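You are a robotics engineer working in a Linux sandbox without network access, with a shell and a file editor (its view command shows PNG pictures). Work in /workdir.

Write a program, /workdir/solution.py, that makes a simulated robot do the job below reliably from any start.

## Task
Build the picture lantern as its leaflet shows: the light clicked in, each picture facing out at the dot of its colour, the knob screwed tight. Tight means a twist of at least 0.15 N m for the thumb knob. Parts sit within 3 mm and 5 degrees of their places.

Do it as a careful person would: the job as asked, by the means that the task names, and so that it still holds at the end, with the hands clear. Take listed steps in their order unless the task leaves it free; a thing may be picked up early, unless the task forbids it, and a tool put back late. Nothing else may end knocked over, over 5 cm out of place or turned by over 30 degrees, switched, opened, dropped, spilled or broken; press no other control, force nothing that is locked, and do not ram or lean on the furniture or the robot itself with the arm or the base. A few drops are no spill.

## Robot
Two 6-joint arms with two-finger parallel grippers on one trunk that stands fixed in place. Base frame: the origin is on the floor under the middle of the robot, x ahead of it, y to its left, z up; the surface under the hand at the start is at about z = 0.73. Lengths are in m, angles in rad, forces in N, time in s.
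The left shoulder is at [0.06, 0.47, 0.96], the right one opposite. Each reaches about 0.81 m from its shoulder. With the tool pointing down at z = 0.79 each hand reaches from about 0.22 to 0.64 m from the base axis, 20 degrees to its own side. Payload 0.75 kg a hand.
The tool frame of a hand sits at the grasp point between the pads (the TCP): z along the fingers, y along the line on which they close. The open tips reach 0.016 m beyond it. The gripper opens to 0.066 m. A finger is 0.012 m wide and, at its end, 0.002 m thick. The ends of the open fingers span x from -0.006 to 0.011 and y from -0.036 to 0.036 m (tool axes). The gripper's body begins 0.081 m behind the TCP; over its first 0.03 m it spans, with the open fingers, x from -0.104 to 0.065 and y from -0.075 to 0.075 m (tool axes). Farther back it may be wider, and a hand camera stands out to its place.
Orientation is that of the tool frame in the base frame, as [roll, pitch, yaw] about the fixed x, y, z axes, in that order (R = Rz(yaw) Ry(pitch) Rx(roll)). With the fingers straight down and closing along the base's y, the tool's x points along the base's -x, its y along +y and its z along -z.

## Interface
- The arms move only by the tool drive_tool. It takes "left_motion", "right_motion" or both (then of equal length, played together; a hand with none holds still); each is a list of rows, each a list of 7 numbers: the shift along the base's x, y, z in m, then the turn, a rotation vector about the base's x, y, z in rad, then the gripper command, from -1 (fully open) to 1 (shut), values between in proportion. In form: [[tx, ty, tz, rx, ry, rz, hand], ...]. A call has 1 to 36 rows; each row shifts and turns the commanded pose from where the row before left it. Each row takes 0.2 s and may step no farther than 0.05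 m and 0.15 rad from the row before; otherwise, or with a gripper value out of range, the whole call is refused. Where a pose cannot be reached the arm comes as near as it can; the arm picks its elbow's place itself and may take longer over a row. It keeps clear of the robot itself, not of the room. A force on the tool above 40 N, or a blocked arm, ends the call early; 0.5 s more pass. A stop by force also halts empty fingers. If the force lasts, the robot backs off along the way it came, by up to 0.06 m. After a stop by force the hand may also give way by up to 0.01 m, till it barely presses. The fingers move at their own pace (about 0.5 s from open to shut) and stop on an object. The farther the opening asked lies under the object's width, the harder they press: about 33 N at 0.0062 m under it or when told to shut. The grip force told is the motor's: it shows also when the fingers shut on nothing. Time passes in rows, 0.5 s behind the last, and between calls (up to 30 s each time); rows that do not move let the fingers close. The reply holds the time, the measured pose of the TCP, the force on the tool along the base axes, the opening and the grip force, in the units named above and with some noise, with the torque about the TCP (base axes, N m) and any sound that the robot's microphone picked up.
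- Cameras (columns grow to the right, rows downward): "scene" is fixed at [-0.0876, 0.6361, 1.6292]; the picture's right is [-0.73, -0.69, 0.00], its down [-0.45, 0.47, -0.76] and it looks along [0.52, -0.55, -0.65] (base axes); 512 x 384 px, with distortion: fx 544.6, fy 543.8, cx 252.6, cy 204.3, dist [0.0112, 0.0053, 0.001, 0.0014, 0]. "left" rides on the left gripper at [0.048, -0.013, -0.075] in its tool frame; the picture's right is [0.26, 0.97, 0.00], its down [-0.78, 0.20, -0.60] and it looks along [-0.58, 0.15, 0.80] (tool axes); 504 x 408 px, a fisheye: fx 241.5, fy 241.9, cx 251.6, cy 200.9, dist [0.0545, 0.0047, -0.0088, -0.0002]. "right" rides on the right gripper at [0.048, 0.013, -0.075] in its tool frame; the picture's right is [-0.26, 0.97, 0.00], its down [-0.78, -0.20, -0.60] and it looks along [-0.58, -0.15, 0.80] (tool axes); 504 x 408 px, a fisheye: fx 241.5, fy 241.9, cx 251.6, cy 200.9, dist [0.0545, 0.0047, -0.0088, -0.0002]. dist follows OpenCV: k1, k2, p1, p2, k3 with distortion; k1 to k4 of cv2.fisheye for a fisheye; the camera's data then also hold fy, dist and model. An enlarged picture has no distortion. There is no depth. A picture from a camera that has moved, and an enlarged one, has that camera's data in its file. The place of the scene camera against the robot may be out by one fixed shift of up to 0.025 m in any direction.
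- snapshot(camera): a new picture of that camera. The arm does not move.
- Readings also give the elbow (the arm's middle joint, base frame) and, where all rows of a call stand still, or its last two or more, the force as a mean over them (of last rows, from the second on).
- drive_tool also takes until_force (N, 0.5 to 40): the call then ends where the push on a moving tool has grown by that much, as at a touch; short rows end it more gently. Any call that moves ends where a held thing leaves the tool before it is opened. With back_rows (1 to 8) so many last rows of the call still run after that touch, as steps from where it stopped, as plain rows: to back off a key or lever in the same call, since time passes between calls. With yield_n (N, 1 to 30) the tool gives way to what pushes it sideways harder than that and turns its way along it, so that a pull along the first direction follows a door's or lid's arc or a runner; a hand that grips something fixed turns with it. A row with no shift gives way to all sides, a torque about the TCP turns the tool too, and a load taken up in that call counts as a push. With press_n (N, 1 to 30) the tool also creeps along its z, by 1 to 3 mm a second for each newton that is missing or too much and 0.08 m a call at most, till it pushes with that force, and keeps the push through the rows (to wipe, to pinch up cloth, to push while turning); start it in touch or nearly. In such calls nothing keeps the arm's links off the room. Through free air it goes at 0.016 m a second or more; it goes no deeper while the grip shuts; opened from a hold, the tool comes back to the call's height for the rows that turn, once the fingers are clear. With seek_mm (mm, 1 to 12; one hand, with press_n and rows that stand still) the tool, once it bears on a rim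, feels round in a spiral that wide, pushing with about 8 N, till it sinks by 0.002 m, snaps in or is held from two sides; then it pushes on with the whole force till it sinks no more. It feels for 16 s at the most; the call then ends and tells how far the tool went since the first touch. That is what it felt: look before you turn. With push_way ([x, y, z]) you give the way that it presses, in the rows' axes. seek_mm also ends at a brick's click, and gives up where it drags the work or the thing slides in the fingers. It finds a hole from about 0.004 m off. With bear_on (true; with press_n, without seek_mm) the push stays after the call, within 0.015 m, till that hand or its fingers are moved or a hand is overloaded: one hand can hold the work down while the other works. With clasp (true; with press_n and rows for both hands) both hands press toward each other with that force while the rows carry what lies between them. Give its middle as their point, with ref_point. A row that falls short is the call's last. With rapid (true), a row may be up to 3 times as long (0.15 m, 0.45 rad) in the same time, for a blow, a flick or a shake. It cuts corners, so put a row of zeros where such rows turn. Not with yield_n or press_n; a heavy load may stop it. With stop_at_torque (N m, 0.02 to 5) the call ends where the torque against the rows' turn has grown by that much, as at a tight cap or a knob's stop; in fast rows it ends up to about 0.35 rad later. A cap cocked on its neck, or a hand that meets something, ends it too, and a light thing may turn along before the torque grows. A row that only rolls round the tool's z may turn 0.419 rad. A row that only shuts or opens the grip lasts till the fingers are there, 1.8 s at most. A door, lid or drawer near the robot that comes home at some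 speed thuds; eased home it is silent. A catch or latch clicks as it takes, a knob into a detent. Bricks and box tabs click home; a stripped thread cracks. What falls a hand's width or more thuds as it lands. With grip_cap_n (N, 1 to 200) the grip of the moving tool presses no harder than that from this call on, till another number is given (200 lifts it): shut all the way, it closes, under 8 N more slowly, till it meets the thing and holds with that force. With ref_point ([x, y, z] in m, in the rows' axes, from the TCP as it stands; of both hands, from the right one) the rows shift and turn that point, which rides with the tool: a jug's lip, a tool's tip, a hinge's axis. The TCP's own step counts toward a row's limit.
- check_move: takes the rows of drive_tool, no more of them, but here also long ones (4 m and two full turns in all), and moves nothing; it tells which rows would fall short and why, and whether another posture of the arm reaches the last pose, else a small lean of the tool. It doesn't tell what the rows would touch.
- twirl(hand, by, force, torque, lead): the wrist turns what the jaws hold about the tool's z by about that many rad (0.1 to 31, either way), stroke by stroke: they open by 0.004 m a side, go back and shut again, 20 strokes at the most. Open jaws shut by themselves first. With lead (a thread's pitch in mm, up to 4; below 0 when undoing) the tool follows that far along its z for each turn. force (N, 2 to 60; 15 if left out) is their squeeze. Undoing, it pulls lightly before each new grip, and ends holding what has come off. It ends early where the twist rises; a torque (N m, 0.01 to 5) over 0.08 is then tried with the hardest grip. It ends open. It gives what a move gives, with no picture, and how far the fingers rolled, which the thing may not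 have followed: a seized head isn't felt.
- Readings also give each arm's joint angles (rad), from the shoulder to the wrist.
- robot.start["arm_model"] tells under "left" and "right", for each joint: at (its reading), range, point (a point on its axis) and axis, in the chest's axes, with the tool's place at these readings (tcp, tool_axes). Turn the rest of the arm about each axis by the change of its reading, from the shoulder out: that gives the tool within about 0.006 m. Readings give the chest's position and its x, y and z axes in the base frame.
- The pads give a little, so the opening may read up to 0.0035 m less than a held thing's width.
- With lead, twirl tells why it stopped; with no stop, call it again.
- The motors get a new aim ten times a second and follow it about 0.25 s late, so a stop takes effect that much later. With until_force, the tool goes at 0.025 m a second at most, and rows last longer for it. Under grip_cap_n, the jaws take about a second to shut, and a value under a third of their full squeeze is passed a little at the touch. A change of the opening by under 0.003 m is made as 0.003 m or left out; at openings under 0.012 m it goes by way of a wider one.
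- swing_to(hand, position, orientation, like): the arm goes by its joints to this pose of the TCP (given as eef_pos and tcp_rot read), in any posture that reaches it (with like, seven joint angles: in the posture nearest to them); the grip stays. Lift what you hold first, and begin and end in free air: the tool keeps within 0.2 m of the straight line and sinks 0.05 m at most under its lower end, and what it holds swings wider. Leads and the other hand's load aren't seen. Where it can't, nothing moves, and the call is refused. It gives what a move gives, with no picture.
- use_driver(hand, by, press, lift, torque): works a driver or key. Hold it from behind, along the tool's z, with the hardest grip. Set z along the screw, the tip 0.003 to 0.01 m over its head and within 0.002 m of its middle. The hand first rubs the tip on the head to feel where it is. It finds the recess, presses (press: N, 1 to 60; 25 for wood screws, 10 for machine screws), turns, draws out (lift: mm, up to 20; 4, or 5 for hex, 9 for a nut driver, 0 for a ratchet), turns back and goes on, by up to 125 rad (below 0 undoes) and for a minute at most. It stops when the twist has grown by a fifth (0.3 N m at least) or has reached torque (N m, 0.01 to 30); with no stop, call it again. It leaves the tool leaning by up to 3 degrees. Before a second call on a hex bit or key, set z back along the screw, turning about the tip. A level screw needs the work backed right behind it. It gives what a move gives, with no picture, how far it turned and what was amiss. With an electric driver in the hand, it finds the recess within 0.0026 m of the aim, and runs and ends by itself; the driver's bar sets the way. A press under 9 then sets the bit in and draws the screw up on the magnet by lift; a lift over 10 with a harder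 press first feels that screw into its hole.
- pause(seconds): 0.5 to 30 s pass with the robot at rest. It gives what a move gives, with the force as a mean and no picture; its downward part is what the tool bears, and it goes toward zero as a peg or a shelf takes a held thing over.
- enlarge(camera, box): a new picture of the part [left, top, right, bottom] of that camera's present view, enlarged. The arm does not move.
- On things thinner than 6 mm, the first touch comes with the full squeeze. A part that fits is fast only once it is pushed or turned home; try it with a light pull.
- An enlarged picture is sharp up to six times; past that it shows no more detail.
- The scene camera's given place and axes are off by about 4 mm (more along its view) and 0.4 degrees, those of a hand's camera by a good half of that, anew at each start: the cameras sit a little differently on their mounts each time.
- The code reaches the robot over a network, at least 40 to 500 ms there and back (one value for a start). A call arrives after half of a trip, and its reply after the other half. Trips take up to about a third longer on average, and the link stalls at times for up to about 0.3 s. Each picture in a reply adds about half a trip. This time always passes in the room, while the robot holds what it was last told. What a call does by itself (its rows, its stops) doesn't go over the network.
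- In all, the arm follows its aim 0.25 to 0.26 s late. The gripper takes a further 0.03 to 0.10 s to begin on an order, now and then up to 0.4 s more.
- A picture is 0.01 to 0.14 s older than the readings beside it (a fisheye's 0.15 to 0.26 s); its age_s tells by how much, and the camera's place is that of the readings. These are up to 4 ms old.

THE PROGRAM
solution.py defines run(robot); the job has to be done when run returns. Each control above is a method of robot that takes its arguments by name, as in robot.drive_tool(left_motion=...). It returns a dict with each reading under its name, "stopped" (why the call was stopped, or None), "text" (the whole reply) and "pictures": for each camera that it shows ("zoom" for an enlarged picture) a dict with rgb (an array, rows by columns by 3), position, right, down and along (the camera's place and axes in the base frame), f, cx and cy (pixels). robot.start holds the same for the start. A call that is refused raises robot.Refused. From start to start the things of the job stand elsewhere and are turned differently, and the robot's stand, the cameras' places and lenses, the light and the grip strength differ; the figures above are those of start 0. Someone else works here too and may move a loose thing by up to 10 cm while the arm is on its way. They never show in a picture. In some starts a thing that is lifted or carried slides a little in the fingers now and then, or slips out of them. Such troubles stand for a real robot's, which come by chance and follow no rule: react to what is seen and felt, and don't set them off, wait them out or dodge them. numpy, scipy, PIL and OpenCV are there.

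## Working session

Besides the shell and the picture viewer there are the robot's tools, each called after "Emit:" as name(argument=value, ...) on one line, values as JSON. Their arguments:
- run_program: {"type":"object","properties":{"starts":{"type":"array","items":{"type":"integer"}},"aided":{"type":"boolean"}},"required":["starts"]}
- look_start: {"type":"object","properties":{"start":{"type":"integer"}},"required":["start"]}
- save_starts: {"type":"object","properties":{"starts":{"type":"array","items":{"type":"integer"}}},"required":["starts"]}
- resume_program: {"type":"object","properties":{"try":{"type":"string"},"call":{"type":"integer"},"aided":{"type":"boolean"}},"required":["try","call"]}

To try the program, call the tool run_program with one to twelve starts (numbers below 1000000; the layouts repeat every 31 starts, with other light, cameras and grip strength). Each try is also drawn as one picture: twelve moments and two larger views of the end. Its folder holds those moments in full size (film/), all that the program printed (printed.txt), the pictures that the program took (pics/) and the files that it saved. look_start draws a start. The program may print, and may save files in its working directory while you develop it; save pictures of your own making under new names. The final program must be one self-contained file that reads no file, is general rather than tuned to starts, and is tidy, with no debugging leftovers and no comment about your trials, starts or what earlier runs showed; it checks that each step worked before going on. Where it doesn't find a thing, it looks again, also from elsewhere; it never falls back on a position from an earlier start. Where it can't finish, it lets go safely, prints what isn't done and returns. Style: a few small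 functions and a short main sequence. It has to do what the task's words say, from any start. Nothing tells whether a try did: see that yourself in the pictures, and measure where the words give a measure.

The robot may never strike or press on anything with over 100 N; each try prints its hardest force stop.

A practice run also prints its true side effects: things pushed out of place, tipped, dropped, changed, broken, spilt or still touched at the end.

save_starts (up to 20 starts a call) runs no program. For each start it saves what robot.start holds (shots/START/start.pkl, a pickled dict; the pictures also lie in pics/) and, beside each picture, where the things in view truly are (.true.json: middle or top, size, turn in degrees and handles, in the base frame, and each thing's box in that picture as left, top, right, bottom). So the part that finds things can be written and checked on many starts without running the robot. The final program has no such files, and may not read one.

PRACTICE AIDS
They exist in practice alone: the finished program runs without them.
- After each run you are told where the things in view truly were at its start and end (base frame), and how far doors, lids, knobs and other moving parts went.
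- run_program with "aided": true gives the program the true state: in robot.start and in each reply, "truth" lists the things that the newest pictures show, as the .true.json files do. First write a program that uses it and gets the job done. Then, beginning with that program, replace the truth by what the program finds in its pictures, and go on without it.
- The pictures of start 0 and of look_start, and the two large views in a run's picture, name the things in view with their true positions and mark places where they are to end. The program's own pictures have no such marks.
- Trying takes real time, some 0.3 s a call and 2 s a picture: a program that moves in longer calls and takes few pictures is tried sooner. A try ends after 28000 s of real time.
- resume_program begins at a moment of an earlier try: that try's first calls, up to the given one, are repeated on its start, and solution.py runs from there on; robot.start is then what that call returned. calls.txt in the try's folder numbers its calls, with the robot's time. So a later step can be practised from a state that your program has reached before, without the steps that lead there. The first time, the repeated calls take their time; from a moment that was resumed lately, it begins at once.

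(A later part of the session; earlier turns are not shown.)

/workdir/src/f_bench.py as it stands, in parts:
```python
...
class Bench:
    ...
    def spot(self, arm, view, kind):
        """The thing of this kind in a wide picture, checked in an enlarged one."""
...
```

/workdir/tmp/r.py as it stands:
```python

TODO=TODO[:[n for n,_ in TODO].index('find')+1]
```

```bash
cd /workdir && cat tools/lightset.py; cat tmp/y.py; cat tmp/z.py; cat tools/b.sh; cat tools/ed.py; grep -n "class View" -A75 src/*.py | cut -d- -f3-
```

```text
import sys,glob,pickle,json,os,numpy as np,cv2,types
S={'__name__':'sol'}; exec(compile(open('/workdir/tmp/dev.py').read(),'dev.py','exec'),S); globals().update({k:v for k,v in S.items() if not k.startswith('__')})
def loadv(f):
    d=pickle.load(open(f,'rb')); v=View.__new__(View); v.__dict__.update(d); v.rgb=cv2.imdecode(d['png'],1)[...,::-1].astype(np.float32); v.smooth=cv2.GaussianBlur(v.rgb,(0,0),.7); v.fields={}
    v.arm=types.SimpleNamespace(grey=d['grey']); v.blockers=[Thing('fingers',d['tool'],shape=hand_shape(round(d['width']/MM),True)),STAND]; return v
def data():
    for r in sorted(glob.glob('runs/0[45]*_start*')):
        if not os.path.exists(r+'/ck_find.pkl') or not os.path.exists(r+'/ck_cal.pkl'): continue
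        try: b=restore(None,r+'/ck_find.pkl')
        except Exception as e: continue
        ck={l.split()[0]:int(l.split()[1]) for l in open(r+'/ck.txt')}
        vs=[]
        for f in sorted(glob.glob(r+'/v/*.pkl')):
            n=int(os.path.basename(f)[:4])
            if ck['cal']<n<=ck['find']:
                v=loadv(f)
                if v.fisheye: vs.append(v)
        yield r[5:],b,vs
if __name__=='__main__':
  for r,b,vs in data():
    out=[]
    for kind in ('light','globe','knob','roof','plate'):
        t,=b.all(kind); o=[]
        for v in vs[:9]:
            others=[x for x in b.things if x is not t]
            if v.shows(t.corners).mean()<.7 or norm(t.middle-v.pose[:3,3])>.48: continue
            sp=spots(v,kind,[x for x in others if x.kind in('base','rack','post','panel')]); d=[norm((p-t.middle)[:2]) for p in sp]
            o.append(next((str(i) for i,x in enumerate(d) if x<.02+.45*t.shape.radius+.008),'-'))
        out.append('%s(%d) %s'%(kind,tilt(t.pose)/DEG,''.join(o)))
    print(r,' '.join('%-18s'%x for x in out))
import pickle,numpy as np,cv2,collections
from numpy.linalg import norm
C=pickle.load(open('/workdir/tmp/lightset.pkl','rb'))
P={"light": (44, (-0.3, -0.3, -9), (0.3, 0.3, -0.45)), "globe": (38, (-0.1, -0.05, 0.1), (0.14, 0.3, 1)),"knob": (26, (-0.1, 0.42, -2), (0.8, 9, 1))}
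def rng(s,lo,hi): return ((s>lo)&(s<hi)).all(-1)
def ev(kind,f,w,thr=.07,verbose=False):
    R=collections.Counter(); miss=[]
    for r,k,mid,tl,grid,s,vis in C:
        if k!=kind: continue
        mask=f(s)&vis; size=round(P[kind][0]/4)
        i,o=(cv2.blur(mask.astype(np.float32),(n,n)) for n in(size,2*size)); score=i-w*o; found=[]
        while len(found)<3 and score.max()>thr:
            found.append(grid.reshape(-1,3)[score.argmax()]); score[norm(grid-found[-1],axis=2)<P[kind][0]*.001]=0
        k=next((j for j,p in enumerate(found) if norm((p-mid)[:2])<.03),'-'); R[k]+=1
        if k=='-': miss.append((r[4:],tl))
    return [R[k] for k in(0,1,2,'-')],(collections.Counter(miss) if verbose else '')
if __name__=='__main__':
  dark=lambda s:rng(s,*P['light'][1:]); 
  for name,f in (('dark',dark),('dark|white.15',lambda s:dark(s)|rng(s,(-.3,-.3,.15),(.14,.2,9))),('dark|white.05',lambda s:dark(s)|rng(s,(-.3,-.3,.05),(.1,.13,9))),('dark|white.25',lambda s:dark(s)|rng(s,(-.3,-.3,.25),(.1,.13,9))),('d.6|w.15',lambda s:rng(s,(-.3,-.3,-9),(.3,.3,-.6))|rng(s,(-.3,-.3,.15),(.1,.13,9)))):
    print(name,[(w,ev('light',f,w)[0]) for w in(.8,1.1,1.4,1.8)])
  for k in('globe','knob'): print(k,[(w,ev(k,lambda s:rng(s,*P[k][1:]),w)[0]) for w in(.8,1.1,1.4,1.8)])
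import sys; sys.path.insert(0,'tmp')
from y import *
dark=lambda s,t=-.45:rng(s,(-.3,-.3,-9),(.3,.3,t))
def mk(t,lo,hi,near):
    def f(s):
        d=dark(s,t); return d|rng(s,lo,hi)&(cv2.blur(d.astype(np.float32),(11,11))>near)
    return f
for t in(-.45,-.55):
  for name,lo,hi in(('globe',*P['globe'][1:]),('w.05',(-.3,-.3,.05),(.1,.13,9)),('w.1',(-.3,-.3,.1),(.1,.15,9)),('w0',(-.3,-.3,0),(.1,.13,9)),('w-.1',(-.3,-.3,-.1),(.1,.13,9))):
    for near in(.05,.12): print(t,name,near,[(w,ev('light',mk(t,lo,hi,near),w)[0]) for w in(1.1,1.3,1.5)])
print(ev('light',mk(-.45,(-.3,-.3,.05),(.1,.13,9),.05),1.3,verbose=True))
for k in('globe','knob'): print(k,ev(k,lambda s:rng(s,*P[k][1:]),1.3,verbose=True),ev(k,lambda s:rng(s,*P[k][1:]),.8,verbose=True))
#!/bin/bash
# b.sh [last step] : dev build; a resumed run finds its checkpoint by the time
cd /workdir; echo "" > tmp/r.py
[ -n "$1" ] && echo "TODO=TODO[:[n for n,_ in TODO].index('$1')+1]" >> tmp/r.py
python3 tools/build.py dev/t3.py tmp/r.py
def sub(f,a,b,n=1):
    f='/workdir/'+f; s=open(f).read(); assert s.count(a)>=1,(f,a); open(f,'w').write(s.replace(a,b) if n==0 else s.replace(a,b,n))
def func(f,name,new):
    """replace a top-level function or a method by name"""
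    import re
    f='/workdir/'+f; s=open(f).read(); m=re.search(r'^( *)def %s\('%name,s,re.M); ind=m.group(1)
    e=re.search(r'\n+(?=%s[^ \n])'%('(?: {0,%d})'%len(ind)),s[m.end():]+'\n\nX')
    open(f,'w').write(s[:m.start()]+new.strip('\n')+s[m.end()+e.start():])
src/c_view.py:4:class View:
    """A picture with its camera's pose and lens."""

    def __init__(self, picture):
        self.rgb = np.asarray(picture["rgb"], np.float32)
        axes = np.c_[picture["right"], picture["down"], picture["along"]]
        self.pose = pose(picture["position"], Rotation.from_matrix(axes).as_matrix())
        self.focal = np.array([picture["f"], picture.get("fy", picture["f"])])
        self.centre = np.array([picture["cx"], picture["cy"]])
        self.dist = np.array(picture.get("dist", np.zeros(4)))
        self.fisheye = picture.get("model") == "fisheye"
        self.size = np.array(self.rgb.shape[1::-1])
        self.smooth, self.blockers, self.fields = cv2.GaussianBlur(self.rgb, (0, 0), 0.7), [], {}

    def project(self, points):
        local = (points - self.pose[:3, 3]) @ self.pose[:3, :3]
        flat, k = local[..., :2], self.dist
        if self.fisheye:
            radius = norm(flat, axis=-1, keepdims=True) + 1e-12
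            angle = np.arctan2(radius, local[..., 2:]).clip(0, 1.5)
            flat = flat / radius * angle * np.polyval([*k[::-1], 1], angle ** 2)
        else:
            flat = flat / np.maximum(local[..., 2:], 1e-3)
            flat = flat * np.polyval([k[1], k[0], 1], (flat ** 2).sum(-1, keepdims=True).clip(0, 2))
        return flat * self.focal + self.centre

    def scale(self, point):
        """Pixels per metre at this point."""
        return norm(self.project(point + 1e-4 * np.eye(3)) - self.project(point)) / 1e-4 / np.sqrt(2)

    def shows(self, points, others=()):
        """Which points are in the picture and not hidden by the fingers or other things."""
        eye, shown = self.pose[:3, 3], self.inside(self.project(points))
        sight = unit(points - eye)
        for other in (*self.blockers, *others):
            near = shown & (norm(np.cross(sight, other.middle - eye), axis=1) < other.shape.radius)
            if near.any():
                shown[near] = ~other.hides(eye, points[near])
        return shown

    def inside(self, pixels, border=3):
        return ((pixels > border) & (pixels < self.size - 1 - border)).all(-1)

    def sample(self, pixels, image=None):
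        image = self.smooth if image is None else image
        return cv2.remap(image, pixels.astype(np.float32), None, cv2.INTER_LINEAR, borderMode=cv2.BORDER_REPLICATE)

    def agreement(self, points, directions, shrink, shifts=0):
        """How clearly the shrunk picture has edges of these directions at these points."""
        if shrink not in self.fields:
            image = np.sqrt(cv2.GaussianBlur(self.rgb, (0, 0), 0.5 / shrink) + 8)
            image = cv2.warpAffine(image, np.eye(2, 3) * shrink, tuple((self.size * shrink).astype(int).tolist()))
            gx, gy = cv2.Sobel(image, -1, 1, 0) / 8, cv2.Sobel(image, -1, 0, 1) / 8
            xx, yy, xy = (gx * gx).sum(2), (gy * gy).sum(2), (gx * gy).sum(2)
            self.fields[shrink] = cv2.GaussianBlur(np.dstack([xx - yy, 2 * xy]) / (xx + yy + 0.06)[..., None], (0, 0), 0.8)
        pixels = self.project(points)
        a, b = unit(self.project(points + 1e-4 * directions) - pixels).T
        field = cv2.remap(self.fields[shrink], ((pixels[None] + shifts) * shrink).astype(np.float32), None, cv2.INTER_LINEAR)
        return (field * np.c_[b * b - a * a, -2 * a * b]).sum(2)


def find_edges(view, points, directions, reach):
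    """Across each model edge: its normal and the places and strengths of the three clearest steps."""
    pixels = view.project(points)
    along = unit(view.project(points + 0.2 * MM * directions) - pixels)
    across = along[:, ::-1] * [1, -1]
    steps = np.arange(-reach - 1.5, reach + 2, 0.5)
    line = pixels[:, None] + steps[None, :, None] * across[:, None]
    profile = np.sqrt(sum(view.sample(line + k * along[:, None]) for k in (-2, -1, 0, 1, 2)) / 5 + 8)
    slope = norm(profile[:, 2:] - profile[:, :-2], axis=2)
    left, middle, right = slope[:, :-2], slope[:, 1:-1], slope[:, 2:]
    peaks = np.where((middle > left) & (middle >= right), middle, 0)
    places = steps[2:-2] + 0.25 * (right - left) / np.maximum(2 * middle - left - right, 1e-6)
    best = np.argsort(-peaks, axis=1)[:, :3]
    places = np.take_along_axis(places, best, 1) + (pixels * across).sum(1, keepdims=True)
    return across, places, np.take_along_axis(peaks, best, 1)
```

```bash
cd /workdir && cat src/i_steps.py src/j_main.py; ls runs | tail -30; ls runs/058_start45 runs/058_start45/v | head -80
```

```text
# ---------------------------------------------------------------- the steps of the job

RACK_NEAR = np.array([0.51, 0.34])


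def survey_base(bench):
    """Find the rack and the base, and calibrate both arms."""
    bench.things = []
    for arm in bench.arms:
        bench.travel(arm, pose([0.34, 0.5 * arm.shoulder[1], 0.95], pointing(0, -0.1)))
        fit_mount(arm)
    bench.rack, bench.base = bench.find(["kit", "base"])
    if not calibrate(bench, bench.base):
        raise Failure("the views of the base don't agree")


def survey_parts(bench):
    """Find all other parts, and tell the panels apart by their colours."""
    rack = bench.rack
    bench.things = [bench.base, rack] + [Thing(kind, T, rack) for kind, T in IN_RACK]
    rack.kind, rack.shape = "rack", SHAPES["rack"]
    views, panels = survey_rack(bench), bench.all("panel")
    face = np.array(list(itertools.product([2], range(-32, 33, 4), range(16, 82, 4)))) * MM
    bench.panels = dict(zip(colour_names([shade(views, carry(panel.pose, face), bench.things) for panel in panels]), panels))
    *_, tray = bench.find(["roof", "plate", "light", "globe", "knob", "tray"], [(0.57, -0.33, 0.75), (0.38, -0.14, 0.75)])
    with contextlib.suppress(Failure):
        bench.inspect(tray)
    tray.pose = resting("tray", tray.middle, 0, 0, bearing(tray.pose[:3, 0]))
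    bench.rack_home = rack.pose


def survey_rack(bench):
    """Find the rack's pose anew, and what still stands in it. Returns the pictures."""
    rack = bench.rack
    parts = [thing for thing in bench.things if thing.carrier is rack]
    kit = Thing("kit", rack.pose, shape=functools.reduce(lambda shape, part: shape.add(part.shape, part.local), parts, Shape().add(rack.shape)))
    things, bench.things = bench.things, [thing for thing in bench.things if thing not in (rack, *parts)] + [kit]
    try:
        views = bench.inspect(kit)
    finally:
        rack.pose, bench.things = likest("rack", kit.pose, rack.pose), things
    log("rack parts", [round(quality(views, part, things), 2) for part in parts])  # DEV
    for part in parts:
        if quality(views, part, things) < 0.25:
            part.attach(None)
    return views


def survey_dots(bench):
    """Find the base's pose anew, and add what shows of its four dots to what is known of their tints."""
    views = bench.inspect(bench.base)
    dots = [carry(bench.base.pose @ turned(side * np.pi / 2 * Z), circle(4, 26, (63, 0)) * MM) for side in range(4)]
    bench.dots += [shade(views, dot, bench.things) for dot in dots]
    log("dots", colour_names(bench.dots), bench.dots.ravel())  # DEV


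def fetch_base(bench):
    """Slide the base to where both arms reach it from above, clearing the way first."""
    base = bench.base
    bench.inspect(base)
    start = base.pose[:3, 3]
    corner, end = np.array([min(start[0], 0.38), *start[1:]]), np.array([*WORKPLACE[:2], start[2]])
    bench.reserved = np.r_[np.linspace(start, corner, 4), [end]]
    for thing in [thing for thing in bench.things if thing.kind in ("globe", "knob", "light")]:
        distances = norm((thing.middle - bench.reserved)[:, :2], axis=1)
        if distances.min() < 0.14 or distances[-1] < 0.17:
            bench.inspect(thing)
            set_aside(bench, thing)
    haul(bench, base, base, [pose(point, base.pose[:3, :3]) for point in bench.reserved[1:]])
    bench.reserved = [WORKPLACE]
    survey_dots(bench)


def fit_light(bench):
    """Seat the light and press on it, harder and harder, till it clicks in."""
    light, = bench.all("light")
    arm, place = fetch(bench, light, seat_pose("light"), 30)
    seat(bench, arm, place, 0.009)
    top = carry(light.pose, 0.033 * Z)
    poke(bench, arm, top)
    with contextlib.suppress(Failure):
        for force in range(4, 30, 3):
            arm.press(top, force)
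            log("press", force, (carry(arm.pose, [0.002, 0, 0.016]) - top) * 1e3, clicked(arm))  # DEV
            if clicked(arm):
                break
    slack = 0.005 if clicked(arm) else 0.002
    arm.slide(raised(arm.pose, 0.04), learn=False)
    arm.open(0.066)
    confirm(bench, arm, light, place, slack)


def clicked(arm):
    return "snap" in arm.reply["text"] or "click" in arm.reply["text"]


def fit_part(bench, kind, side=0, most_lean=180):
    """Seat the next part of this kind; one that has left the rack comes first."""
    part = min((part for part in bench.all(kind) if part.carrier is not bench.base), key=lambda part: part.carrier is bench.rack)
    seat(bench, *fetch(bench, part, seat_pose(kind, side), most_lean), 0.0025)


def pull_rack(bench):
    """Slide the rack, by a post, to where the far panels can be gripped from above."""
    rack = bench.rack
    if norm(rack.pose[:2, 3] - RACK_NEAR) > 0.02:
        haul(bench, rack, [post for post in bench.all("post") if post.carrier is rack][-2], [pose([*RACK_NEAR, rack.pose[2, 3]], rack.pose[:3, :3])])
        survey_rack(bench)


def return_rack(bench):
    """Slide the rack back, by the last panel."""
    rack = bench.rack
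    goal = nudged(bench.rack_home, np.r_[0.02 * unit(rack.middle - bench.rack_home[:3, 3]) * [1, 1, 0], 0, 0, 0])
    for last in [thing for thing in bench.things if thing.carrier is rack][:1]:
        haul(bench, rack, last, [pose([*goal[:2, 3], rack.pose[2, 3]], rack.pose[:3, :3])])
        survey_rack(bench)
    if norm((rack.pose - bench.rack_home)[:2, 3]) > 0.04:
        raise Failure("the rack isn't back in its place")


def fit_panel(bench, colours):
    """Slide in the farthest of these panels that is left, its picture facing the dot of its colour."""
    colour = max((colour for colour in colours if bench.panels[colour].carrier is not bench.base),
                 key=lambda colour: (bench.panels[colour].carrier is not bench.rack, bench.panels[colour].middle[0]))
    if not any(arm.held for arm in bench.arms):
        survey_dots(bench)
    if bench.dots.any(1).sum() < 3:
        raise Failure("can't make out the dots")
    seat(bench, *fetch(bench, bench.panels[colour], seat_pose("panel", colour_names(bench.dots).index(colour)), 40), 0.0025)


def fit_knob(bench):
    """Set the knob on the stud and screw it tight."""
    (knob,), (roof,) = bench.all("knob"), bench.all("roof")
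    if roof.carrier is not bench.base and knob.carrier is roof:
        reseat(bench, knob, roof)
    if knob.carrier is not roof:
        start_knob(bench, knob, roof)
    attend(bench, knob, roof)
    if not any(stroke(bench, knob, roof) and tighten(bench, knob, roof) for _ in range(16)):
        raise Failure("the knob doesn't get tight")
    straighten(bench, knob, roof)


# ---------------------------------------------------------------- the job

def lift_hands(bench):
    """Lift both hands clear, and forget a part that has left the fingers."""
    for arm in bench.arms:
        with contextlib.suppress(Failure):
            if arm.held and not holds(arm, arm.held.kind):
                arm.held.attach(None)
                arm.held = None
            if not arm.held:
                arm.open(min(arm.width + 0.012, 0.066))
            arm.slide(raised(arm.pose, np.clip(0.97 - arm.pose[2, 3], 0, 0.12)), learn=False)


def insist(bench, step):
    """Do a step; after a mishap, clear up, look at the rack again and try anew. Tells whether it worked."""
    for attempt in range(5):
        bench.margin = 0.004 if attempt < 2 else 0
        try:
            if attempt and bench.panels and not any(arm.held for arm in bench.arms) and any(part.carrier is bench.rack for part in bench.things):
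                survey_rack(bench)
            step(bench)
            return True
        except Exception as trouble:
            print("trouble:", trouble)
            log("RETRY", repr(trouble), "" if isinstance(trouble, Failure) else __import__("traceback").format_exc())  # DEV
            lift_hands(bench)
    return False


def lay_down(bench, arm):
    """Set the held thing on the first free spot to which the arm has a way."""
    thing = arm.held
    for spot, turn in itertools.product(free_spots(bench, thing), (0, 0.8, -0.8, 1.6, -1.6)):
        goal = nudged(thing.pose, np.r_[(spot - thing.pose[:3, 3])[:2], TABLE - thing.corners[:, 2].min(), turn * Z])
        low, high = (raised(goal, height) @ inv(thing.local) for height in (0.012, 0.035))
        if arm.ease([low, high]).min() > 0.05 and bench.gaps(arm, low, bench.obstacles(thing)).min() > 0.008 and bench.route(arm, high):
            return put(bench, arm, goal)
    raise Failure("there is no room for the " + thing.kind)


def withdraw(bench):
    """Lay down whatever is still held, and take both hands away."""
    for arm in bench.arms:
        with contextlib.suppress(Failure):
            if arm.held:
                lay_down(bench, arm)
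            arm.open(0.066)
            bench.travel(arm, arm.home)


STEPS = [
    ("finding the base", survey_base),
    ("finding the parts", survey_parts),
    ("base", fetch_base),
    ("light", fit_light),
    ("globe", functools.partial(fit_part, kind="globe", most_lean=30)),
    ("drawing the rack near", pull_rack),
    *[(f"post {side + 1}", functools.partial(fit_part, kind="post", side=side)) for side in range(4)],
    *[(f"panel {number}", functools.partial(fit_panel, colours=("purple", "green"))) for number in (1, 2)],
    ("panel 3", functools.partial(fit_panel, colours=("orange", "blue"))),
    ("putting the rack back", return_rack),
    ("panel 4", functools.partial(fit_panel, colours=("orange", "blue"))),
    ("ceiling plate", functools.partial(fit_part, kind="plate")),
    ("roof", functools.partial(fit_part, kind="roof")),
    ("knob", fit_knob),
]


def run(robot):
    bench, undone = Bench(robot), []
    for index, (name, step) in enumerate(STEPS):
        if not insist(bench, step):
            undone += [name] if step is return_rack else [later for later, _ in STEPS[index:]]
            if step is not return_rack:
                break
    withdraw(bench)
    print("not done: " + ", ".join(undone) if undone else "the lantern is built")
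053_start71
054_start71
055_start100
055_start101
055_start102
055_start104
055_start68
055_start72
055_start76
055_start94
055_start95
055_start96
055_start97
055_start98
056_start104
057_start20
057_start21
057_start22
057_start23
057_start24
057_start25
057_start26
057_start27
057_start28
057_start29
057_start30
058_start100
058_start20
058_start41
058_start45
runs/058_start45:
calls.txt
ck.txt
ck_cal.pkl
droop.txt
film.png
log.txt
moves.txt
o
printed.txt
solution.py
v

runs/058_start45/v:
0004.pkl
0006.pkl
0010.pkl
0012.pkl
0014.pkl
0015.pkl
0016.pkl
0019.pkl
0020.pkl
0023.pkl
0026.pkl
0029.pkl
0032.pkl
0035.pkl
0038.pkl
0044.pkl
0048.pkl
0051.pkl
0054.pkl
0057.pkl
0060.pkl
0063.pkl
0066.pkl
0070.pkl
0073.pkl
0076.pkl
0077.pkl
0078.pkl
0079.pkl
0080.pkl
0081.pkl
0082.pkl
0083.pkl
0084.pkl
0085.pkl
0086.pkl
0087.pkl
0088.pkl
0091.pkl
0092.pkl
0093.pkl
0094.pkl
0095.pkl
0096.pkl
0097.pkl
0098.pkl
0099.pkl
0100.pkl
0101.pkl
0102.pkl
0105.pkl
0106.pkl
0107.pkl
0108.pkl
0109.pkl
0110.pkl
0111.pkl
0112.pkl
0113.pkl
0114.pkl
0117.pkl
0118.pkl
0119.pkl
0120.pkl
0121.pkl
0122.pkl
```

```bash
cd /workdir && grep -h "spot.*light" runs/058_start45/log.txt | head -60; echo; grep -c "spot.*light" runs/05[58]_*/log.txt; cat dev/t3.py | head -120
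```

```text
79 188s spot [79] light q0.79 at [ 476.9 -322.6  766.4] tilt 176.4 yaw 179.5; 0.994 0.974 True
80 188s spot [80] light q0.80 at [438.5  -5.  732.6] tilt 172.7 yaw -179.7; 0.994 0.34 True
81 188s spot [81] light q0.42 at [ 400.1 -578.6  752.6] tilt 87.3 yaw -98.8; 0.995 0.742 True
93 204s spot [93] light q0.10 at [202.7 181.6 735. ] tilt 89.7 yaw 142.4; 0.725 0.699 True
94 204s spot [94] light q0.04 at [ 193.2 -421.9  742.3] tilt 90.0 yaw -160.0; 0.868 1.0 True
95 204s spot [95] light q0.68 at [ 462.  -313.3  766.4] tilt 86.7 yaw -30.5; 0.777 0.433 True
106 217s spot [106] light q0.22 at [378.5 584.1 772.5] tilt 89.3 yaw -93.4; 0.731 0.873 True
107 217s spot [107] light q0.78 at [435.6 -64.6 742.8] tilt 174.8 yaw 179.6; 0.995 0.647 True
108 217s spot [108] light q0.72 at [427.9 -19.4 780. ] tilt 178.2 yaw -179.1; 0.995 0.634 True
118 229s spot [118] light q0.54 at [464.6 328.4 753.7] tilt 92.0 yaw 11.0; 0.914 0.175 True
119 229s spot [119] light q0.40 at [ 407.1 -288.3  747.4] tilt 87.6 yaw -1.3; 0.982 0.055 True
120 229s spot [120] light q0.52 at [634.4 177.6 732.2] tilt 91.5 yaw 152.4; 0.476 0.162 True
130 240s spot [130] light q0.83 at [436.1  -4.3 733. ] tilt 172.6 yaw -179.8; 0.994 0.23 True
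131 240s spot [131] light q0.53 at [ 355.5 -604.1  753.7] tilt 91.4 yaw -108.1; 0.879 0.995 True
132 240s spot [132] light q0.78 at [ 474.4 -321.9  767.1] tilt 177.9 yaw -179.7; 0.994 0.938 True
142 252s spot [142] light q0.94 at [ 499.4 -416.4  761.1] tilt 178.8 yaw -179.3; 0.652 0.891 True

runs/055_start100/log.txt:78
runs/055_start101/log.txt:6
runs/055_start102/log.txt:6
runs/055_start104/log.txt:4
runs/055_start68/log.txt:2
runs/055_start72/log.txt:6
runs/055_start76/log.txt:3
runs/055_start94/log.txt:6
runs/055_start95/log.txt:2
runs/055_start96/log.txt:12
runs/055_start97/log.txt:5
runs/055_start98/log.txt:6
runs/058_start100/log.txt:76
runs/058_start20/log.txt:3
runs/058_start41/log.txt:1
runs/058_start45/log.txt:16
NAMES_="cal find base click globe drag post0 post1 post2 post3 panel0 panel1 panel2 back panel3 plate roof knob".split()
def need(f):
    def g(bench):
        if not insist(bench,f) and f is not return_rack: withdraw(bench); raise Failure('gave up')
    return g
TODO=[(n,need(f)) for n,(_,f) in zip(NAMES_,STEPS)]+[('away',withdraw)]
def spoil(bench):
    (knob,),(roof,)=bench.all('knob'),bench.all('roof'); arm=bench.worker
    clasp(arm,knob,15,.0045); T=arm.pose; arm.slide(raised(T,.014),.004); arm.settle(pose([.004,.004,.013])@T); arm.slide(pose([.004,.004,.006])@T,.003,False); arm.open(.066)
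    arm.slide(raised(arm.pose,.04))
SPOIL=os.path.exists('/workdir/tmp/spoil')
def run(robot): steps(robot,TODO[:-1]+[('spoil',spoil),('knob2',need(fit_knob))]*SPOIL+TODO[-1:])
def told(arm):
    t=arm.robot.truth; t=t.get('things',t) if isinstance(t,dict) else t
    try: return ' '.join('%s %.1f/%.1f'%(x['name'].split()[-1],x['centre'][2]*1e3,x['yaw']) for x in t if x['name'].split()[-1] in('knob','roof','plate','base'))
    except Exception as e: return repr(e)+str(t)[:200]
def stress(bench):
    global TIGHT
    TIGHT=.6
    (knob,),(roof,)=bench.all('knob'),bench.all('roof')
    log('result',tighten(bench,knob,roof)); straighten(bench,knob,roof)
if os.path.exists('/workdir/tmp/stress'): TODO.insert(-1,('stress',stress))
```

```bash
cd /workdir && cat src/g_skills.py && sed -n 76,191p src/c_view.py
```

```text
# ---------------------------------------------------------------- taking and placing

def jaw_opening(kind):
    return min(KINDS[kind].width + 24, 66)


def holds(arm, kind):
    """Whether the fingers have stopped at this kind's width."""
    return abs(arm.width / MM - 0.95 * KINDS[kind].width + 0.3) < 1.5 + 0.07 * KINDS[kind].width


def grips(kind, most_lean):
    """Tool poses in a thing's frame; the fingers close along its x or an axis that looks alike."""
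    leans = np.radians([lean for lean in range(-170, 181, 10) if abs(lean) <= min(most_lean, KINDS[kind].lean)])
    poses = [pose(np.array(KINDS[kind].point) * MM, pointing(side * np.pi / 2, lean)) @ pose(-CONTACT)
             for side in ((1,) if KINDS[kind].turns > 4 else (1, -1)) for lean in leans]
    return np.concatenate([alike(kind, np.eye(4), 24) @ grip for grip in poses])


def strain(arm, T, height):
    """How awkward these tool poses are, with the ways up and back from them; endless where out of reach."""
    ease = np.min([arm.ease(near) for near in (T, raised(T, height), backed(T, 0.06))], 0)
    lean = np.pi - tilt(T)
    cost = lean ** 2 + 0.5 * lean + 4 * (0.3 - ease).clip(0) + 0.06 * np.abs(arm.inverse(T)[..., 5])
    return np.where((ease > 0.03) & (lean < 62 * DEG), cost, np.inf)


def plan(bench, thing, goals, height=0.05, most_lean=180, via=()):
    """The easiest arm, grip and goal with which the thing can be taken and brought there, if there is any."""
    if KINDS[thing.kind].turns > 4:
        thing.pose = min(alike(thing.kind, thing.pose), key=lambda T: abs(T[2, 0]))
    options, goals, others = grips(thing.kind, most_lean), np.array(goals), bench.obstacles(thing)
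    stations = [*goals, *via, thing.pose]
    costs = np.array([strain(arm, thing.pose @ options, 0.04) + strain(arm, goals[:, None] @ options, height) for arm in bench.arms])
    hand = hand_shape(round(jaw_opening(thing.kind)))
    fixed = [other for other in others if not (via and thing.carrier and thing.carrier in (other, other.carrier))]

    @functools.cache
    def free(station, grip):
        T, about = raised(stations[station] @ options[grip], 0.006), fixed if station < len(stations) - 1 else others
        return all(other.gap(hand, near) > bench.margin and other.gap(SHAPES["body"], near) > 0.01 + 2 * bench.margin
                   for near in (T, backed(T, 0.04)) for other in about)

    for index in np.argsort(costs, axis=None)[:np.isfinite(costs).sum()]:
        arm, goal, grip = np.unravel_index(index, costs.shape)
        if all(free(station, grip) for station in (*range(len(goals), len(stations)), goal)):
            return bench.arms[arm], options[grip], goals[goal]


def refit(bench, arm, thing, span=0.012, doubt=(0.004, 0.04), turns=()):
    """Correct the thing's pose from one close look; it may also have turned by about one of these rotation vectors."""
    view = arm.picture(np.concatenate([thing.corners + span * way for way in (X, -X, Y, -Y)]))
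    for best in locate([view], thing, [thing.pose @ turned(turn) for turn in (0 * Z, *turns)], span, doubt, bench.things, 2 + len(turns))[:1]:
        note_fit("refit", [view], [best], [t for t in bench.things if t is not thing], between(thing.pose, best.pose) * 1e3)  # DEV
        if best.quality > 0.55:
            thing.pose = likest(thing.kind, best.pose, thing.pose)
            return
    if thing is not arm.held:
        raise Failure("the " + thing.kind + " isn't where it was")


def grasp(bench, arm, thing, grip):
    log("plan", thing.kind, arm.name, 180 - tilt(thing.pose @ grip) / DEG, "tilt", tilt(thing.pose) / DEG)  # DEV
    arm.open(jaw_opening(thing.kind) * MM)
    bench.travel(arm, backed(thing.pose @ grip, 0.06))
    for back in (0.06, 0.025):
        arm.settle(backed(thing.pose @ grip, back), 0.003)
        refit(bench, arm, thing, turns=np.outer((0.05, -0.05, 0.1, -0.1), Y) if thing.kind == "panel" else ())
    arm.settle(backed(thing.pose @ grip, 0.008), 0.002)
    arm.settle(thing.pose @ grip, 0.0015)
    log("at grip", between(thing.pose @ grip, arm.pose) * 1e3)  # DEV
    arm.open(0)
    log("shut", arm.width * 1e3, arm.reply[arm.name + "_finger_force"], between(thing.pose @ grip, arm.pose) * 1e3)  # DEV
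    if not holds(arm, thing.kind):
        raise Failure("the fingers missed the " + thing.kind)


def pick(bench, arm, thing, grip):
    grasp(bench, arm, thing, grip)
    thing.attach(arm)
    thing.local, arm.held, start = pose(-carry(thing.local @ grip, CONTACT)[1] * Y) @ thing.local, thing, arm.pose
    arm.slide(raised(start, 0.02), 0.005)
    arm.settle(raised(start, 0.11 if bench.base.gap(thing.shape, raised(thing.pose, -0.02)) < 0.004 else 0.04), 0.005)
    refit(bench, arm, thing, 0.006, (0.002, 0.04))


def let_go(arm, kind):
    if arm.held:
        arm.held.attach(None)
    arm.held = None
    arm.open(jaw_opening(kind) * MM)
    arm.slide(backed(arm.pose, 0.012), 0.006)
    arm.slide(backed(arm.pose, 0.04))


def put(bench, arm, goal):
    """Set the held thing down on the table."""
    thing = arm.held
    bench.travel(arm, raised(goal, 0.035) @ inv(thing.local))
    refit(bench, arm, thing, 0.008, (0.002, 0.05))
    arm.settle(raised(goal, 0.01) @ inv(thing.local), 0.002)
    if holds(arm, thing.kind):
        arm.slide(raised(goal, -0.003) @ inv(thing.local), 0.004, learn=False)
        arm.press(thing.middle, 2)
    log("put", between(goal, thing.pose) * 1e3)  # DEV
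    let_go(arm, thing.kind)


def free_spots(bench, thing):
    """Places on the table, away from the workplace, those with the most room round them first."""
    places = np.array([[x, y, TABLE + 0.02] for x in np.arange(0.27, 0.46, 0.03) for y in np.arange(-0.42, 0.45, 0.04) if y < 0.13 or x < 0.32])
    others = [other for other in bench.things if other is not thing]

    def room(place):
        gaps = [other.shape.distance(carry(inv(other.pose), [place])) for other in others]
        return min(*gaps, norm((place - bench.reserved)[:, :2], axis=1).min() - 0.12, 0.08)

    return sorted((place for place in places if room(place) > 0.02), key=lambda place: 0.03 * norm(place - thing.middle) - room(place))


def rests(bench, thing):
    """Sets of like poses in which the thing can be left on the table: upright ones and lying ones."""
    places, kind = free_spots(bench, thing), thing.kind
    upright = [resting(kind, place, 0, 0) for place in places if kind not in ("post", "panel")]
    lying = [resting(kind, place, np.pi / 2, bearing(bench.nearer(place).shoulder - place) + turn)
             for place in places[:8] for turn in (0, 1.57, -1.57, 0.8, -0.8, 2.3, -2.3) if 90 in KINDS[kind].tilts]
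    return [[alike(kind, T, 12) for T in poses] for poses in (upright, lying)]


def set_aside(bench, thing, *wishes):
    """Move a thing to a free spot from which a plan with these wishes works; one that is upside down may have to lie on its side first."""
    (upright, lying), start = rests(bench, thing), thing.pose
    raising = [sum(map(list, upright[:3]), [])]
    stages = [(stop, wishes or raising) for stop in upright + lying] + [(stop, raising) for stop in lying if wishes and tilt(start) > 2]
    for stop, then in stages:
        thing.pose = stop[0]
        handy, thing.pose = plan(bench, thing, *then), start
        if choice := handy and plan(bench, thing, stop):
            arm, grip, goal = choice
            pick(bench, arm, thing, grip)
            put(bench, arm, goal)
            bench.inspect(thing)
            return
    raise Failure("can't reach the " + thing.kind)


def haul(bench, body, part, stops):
    """Slide a body over the table through these poses, gripping a part of it, anew where need be."""
    local = inv(body.pose) @ part.pose
    for count in range(len(stops), 0, -1):
        via = [nudged(A, share * between(A, B)) @ local for A, B in zip([body.pose] + stops, stops[:count])
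               for share in np.linspace(0, 1, int(norm(between(A, B)) / 0.015) + 2)]
        if choice := plan(bench, part, via[-1:], 0, via=via):
            break
    else:
        raise Failure("can't get hold of the " + body.kind)
    arm, grip, _ = choice
    grasp(bench, arm, part, grip)
    body.attach(arm)
    try:
        for T in stops[:count]:
            arm.slide(T @ inv(body.local), 0.008, learn=False)
        log("hauled", between(T, body.pose) * 1e3)  # DEV
    finally:
        body.attach(None)
        let_go(arm, part.kind)
    if stops[count:]:
        haul(bench, body, part, stops[count:])
    places = steps[2:-2] + 0.25 * (right - left) / np.maximum(2 * middle - left - right, 1e-6)
    best = np.argsort(-peaks, axis=1)[:, :3]
    places = np.take_along_axis(places, best, 1) + (pixels * across).sum(1, keepdims=True)
    return across, places, np.take_along_axis(peaks, best, 1)


def outline(view, thing, others):
    """The thing's edge points that show in the view, with their directions, in its own frame."""
    points, directions = thing.shape.seen(carry(inv(thing.pose), view.pose[:3, 3]))
    shown = view.shows(carry(thing.pose, points), [other for other in others if other is not thing])
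    return points[shown], directions[shown]


def edge_terms(view, world, edges, scale):
    """Per model point: the pixels to its edge, their change per metre and a weight."""
    across, places, strengths = edges
    pixels = view.project(world)
    gaps = places - (pixels * across).sum(1, keepdims=True)
    weights = strengths / (strengths + 0.3) / (1 + (gaps / scale) ** 2)
    pick = np.arange(len(gaps)), weights.argmax(1)
    slopes = ((view.project(world + 1e-5 * np.eye(3)[:, None]) - pixels) * across).sum(2).T / 1e-5
    return gaps[pick], slopes, weights[pick] / max(scale, 1.0) / 2


def quality(views, thing, others=(), fineness=1800, enough=0.3):
    """The share of the thing's edges that the pictures bear out."""
    hits = [0.0] * 5
    for view in views:
        points, directions = outline(view, thing, others)
        if len(points):
            shrink = round(np.clip(fineness / view.scale(thing.middle), 0.2, 1), 1)
            hits += view.agreement(carry(thing.pose, points), directions @ thing.pose[:3, :3].T, shrink)[0].tolist()
    return np.clip(np.array(hits) / enough, -1, 1).mean()


def merit(views, thing, others):
    """What ranks rival fits: how well, and by how many edges, they are borne out."""
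    evidence = sum(len(outline(view, thing, others)[0]) for view in views)
    return (thing.quality + quality(views, thing, others, 4000, 0.7)) * evidence ** 0.25


def exposure(view, thing, others=()):
    """The share of the thing's outline that isn't hidden or out of the picture."""
    return len(outline(view, thing, others)[0]) / (1 + len(thing.shape.seen(carry(inv(thing.pose), view.pose[:3, 3]))[0]))


def fit(views, things, doubts, reaches=(12, 6, 3, 2), others=()):
    """Move the bodies named in doubts (things or cameras) till the things' edges lie on those in the pictures."""
    bodies, spreads = list(doubts), np.concatenate([np.repeat(d, 6 // len(d)) for d in doubts.values()])
    moved = np.zeros((len(bodies), 6))
    for reach in reaches:
        found = []
        for view, thing in itertools.product(views, things):
            points, directions = outline(view, thing, others)
            if len(points) > 5:
                edges = find_edges(view, carry(thing.pose, points), directions @ thing.pose[:3, :3].T, reach)
                found.append((view, thing, points, edges))
        for scale in reach * np.array([1, 0.7, 0.5, 0.4]):
            A, b = [np.diag(1 / spreads)], [-moved.ravel() / spreads]
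            for view, thing, points, edges in found:
                world = carry(thing.pose, points)
                gaps, slopes, weights = edge_terms(view, world, edges, scale)
                signs = [(body is thing or body is thing.carrier) - (body is view) for body in bodies]
                rows = [sign * np.c_[slopes, np.cross(world - body.pose[:3, 3], slopes)] for sign, body in zip(signs, bodies)]
                A.append(np.hstack(rows) * weights[:, None])
                b.append(gaps * weights)
            A, b = np.concatenate(A), np.concatenate(b)
            steps = np.linalg.solve(A.T @ A, A.T @ b).reshape(-1, 6)
            moved += steps
            for body, step in zip(bodies, steps):
                body.pose = nudged(body.pose, step)
    for thing in things:
        thing.quality = quality(views, thing, others)


def search(view, shape, guesses, span, keep, others=(), level=False):
    """The best places for the shape, shifting each guess across the line of sight, or else level."""
    middle, found = carry(guesses[0], shape.middle), []
    step = max(min(span / 12, shape.radius / 12), 1.5 / view.scale(middle))
    shrink = 1.5 / (step * view.scale(middle))
    axes = np.linalg.svd([Z if level else middle - view.pose[:3, 3]])[2][1:]
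    grid = np.array(list(itertools.product(np.arange(-span, span + step / 2, step), repeat=2))) @ axes
    for T in guesses:
        points, directions = outline(view, Thing("guess", T, shape=shape), others)
        if len(points) < 10:
            continue
        stride = len(points) // 200 + 1
        points, directions = carry(T, points[::stride]), directions[::stride] @ T[:3, :3].T
        scores = view.agreement(points, directions, shrink, view.project(points + grid[:, None]) - view.project(points)).mean(1)
        for _ in range(2):
            best = scores.argmax()
            found.append((scores[best], pose(grid[best]) @ T))
            scores[norm(grid - grid[best], axis=1) < 3 * step] = -1
    return [T for _, T in sorted(found, key=lambda f: -f[0])[:keep]], 1 / shrink


def locate(views, thing, guesses, span, doubt=(0.02, 0.1), others=(), keep=4, level=False):
    """Trial copies of the thing, fitted from the most promising places near the guesses."""
    others = [other for other in others if other is not thing]
    places, coarse = search(views[0], thing.shape, guesses, span, keep, others, level)
    trials = [Thing(thing.kind, T, shape=thing.shape) for T in places]
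    for trial in trials:
        fit(views, [trial], {trial: doubt}, (int(2 * coarse) + 5, 6, 3, 2), others)
    return sorted(trials, key=lambda trial: -merit(views, trial, others))


def triangulate(views, trial, others):
    """Bring a thing that fits the first view to where the sights from all views cross, and fit it with cameras that may be a little off."""
    A, b = 0.01 * np.eye(3), np.zeros(3)
    for view in views:
        for found in locate([view], trial, [trial.pose], 0.02, (0.02, 0.02), others, 2)[:1]:
            sight = unit(found.middle - view.pose[:3, 3])
            across = np.eye(3) - np.outer(sight, sight)
            A, b = A + across, b + across @ (found.middle - trial.middle)
    trial.pose = pose(np.linalg.solve(A, b)) @ trial.pose
    fit(views, [trial], {trial: (0.02, 0.2), **dict.fromkeys(views, (0.002, 0.003))}, (16, 10, 6, 3, 2), others)
```

```bash
cd /workdir && grep -h "inspect.* light" runs/05[0-5]_*/log.txt runs/04[5-9]_*/log.txt | awk '{$1="";$2="";print}' | head -90; cat tools/build.py; sed -n 1,200p dev/dev.py 2>/dev/null | head -120; ls dev
```

```text
  inspect [139, 142] light q0.97 at [ 484.3 -284.7 734.9] tilt 1.2 yaw -3.3;
  inspect [153, 156] light q0.97 at [ 492.5 -331.4 738.1] tilt 0.6 yaw 0.6;
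  inspect [170, 173] light q0.98 at [ 485.4 -241.9 736.1] tilt 1.0 yaw -3.0;
  inspect [210, 213] light q0.98 at [ 487.6 -340.3 737.2] tilt 0.3 yaw -1.2;
  inspect [176, 179] light q0.98 at [ 495.4 -450.4 736.6] tilt 0.5 yaw 0.1;
  inspect [133, 136] light q0.89 at [ 497.3 -318.3 729.3] tilt 1.5 yaw 0.7;
  inspect [123, 126] light q0.98 at [ 497.4 -378.5 736.9] tilt 0.5 yaw -2.9;
  inspect [116, 119] light q0.41 at [413.2 -19.3 744.9] tilt 95.0 yaw 90.6;
  inspect [127, 130] light q0.98 at [ 482.7 -333.8 735.9] tilt 1.1 yaw 0.5;
  inspect [238, 241] light q0.97 at [ 363.5 -344.6 730.5] tilt 2.1 yaw 150.2;
  inspect [243, 246] light q0.98 at [ 484.5 -285. 734.6] tilt 0.7 yaw 5.0;
  inspect [174, 177] light q0.91 at [ 490.6 -361.1 732.2] tilt 0.8 yaw -2.2;
  inspect [174, 177] light q0.98 at [ 477. -217.9 738.2] tilt 0.8 yaw 0.3;
  inspect [208, 211] light q0.95 at [ 441.2 -320.1 731.9] tilt 1.3 yaw 3.4;
  inspect [346, 349] light q0.98 at [ 485.8 -240.1 737.3] tilt 0.8 yaw -1.4;
  inspect [175, 178] light q0.98 at [ 484.6 -341.2 735.4] tilt 1.3 yaw -1.0;
  inspect [170, 173] light q0.98 at [ 495.1 -449.7 736.8] tilt 0.8 yaw 0.2;
  inspect [131, 134] light q0.92 at [ 497.3 -318.1 727.8] tilt 2.0 yaw -2.0;
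  inspect [123, 126] light q0.98 at [ 480.7 -344. 735.2] tilt 1.1 yaw 2.1;
  inspect [172, 175] light q0.93 at [ 515.4 -364.5 731.4] tilt 2.3 yaw 0.7;
  inspect [262, 265] light q0.96 at [ 504.6 -418.8 733.2] tilt 2.0 yaw -0.1;
  inspect [191, 194] light q0.98 at [ 485.4 -297.5 737.1] tilt 1.0 yaw 2.3;
  inspect [124, 127] light q0.95 at [ 482.4 -415.8 732.5] tilt 2.1 yaw 0.8;
  inspect [141, 144] light q0.98 at [ 483.9 -284.2 734.9] tilt 1.3 yaw 2.4;
  inspect [188, 191] light q0.94 at [ 448. -416.9 731.4] tilt 1.7 yaw 0.5;
  inspect [140, 143] light q0.98 at [ 491.6 -331.2 737.9] tilt 0.8 yaw -1.2;
  inspect [160, 163] light q0.93 at [ 445.6 -417.8 731.1] tilt 1.8 yaw -0.9;
  inspect [137, 140] light q0.98 at [ 482.1 -343.2 735.5] tilt 0.9 yaw 0.8;
  inspect [181, 184] light q0.98 at [ 485.8 -240.5 736.8] tilt 0.5 yaw -1.8;
  inspect [170, 173] light q0.98 at [ 494.3 -449.5 736.5] tilt 0.8 yaw 1.2;
  inspect [164, 167] light q0.95 at [ 516.5 -365.1 731.2] tilt 2.1 yaw -2.3;
  inspect [114, 117] light q0.98 at [ 496.2 -379.1 737.1] tilt 0.9 yaw -3.0;
  inspect [284, 287] light q0.97 at [ 503.7 -416.7 733.7] tilt 1.3 yaw 1.6;
  inspect [224, 227] light q0.98 at [ 484.1 -286.1 734.9] tilt 1.1 yaw -5.0;
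  inspect [138, 141] light q0.98 at [ 543.8 -381.3 736.6] tilt 0.7 yaw -5.8;
  inspect [194, 197] light q0.98 at [296. 16.8 752.2] tilt 5.0 yaw 0.6;
  inspect [187, 190] light q0.98 at [ 486.1 -296.6 737.2] tilt 1.1 yaw 2.0;
  inspect [153, 156] light q0.93 at [ 480.9 -415.6 732. ] tilt 1.9 yaw 2.1;
  inspect [177, 180] light q0.98 at [ 481.9 -338.9 736.1] tilt 1.0 yaw 0.4;
"""build.py [dev files...] : concatenates src/*.py (+ dev/util.py + dev files) into solution.py; without dev files the '# DEV' lines are stripped"""
import sys,glob
s=''.join(open(f).read() for f in sorted(glob.glob('/workdir/src/*.py')))
if sys.argv[1:]:
    for f in ['/workdir/dev/util.py']+sys.argv[1:]: s+='\n\n'+open(f).read()
else: s=''.join(l for l in s.splitlines(True) if not l.rstrip().endswith('# DEV'))
open('/workdir/solution.py','w').write(s.rstrip('\n')+'\n')
compile(s,'solution.py','exec')
collect.py
k0.py
t1.py
t2.py
t3.py
t4.py
t5.py
t6.py
util.py
```

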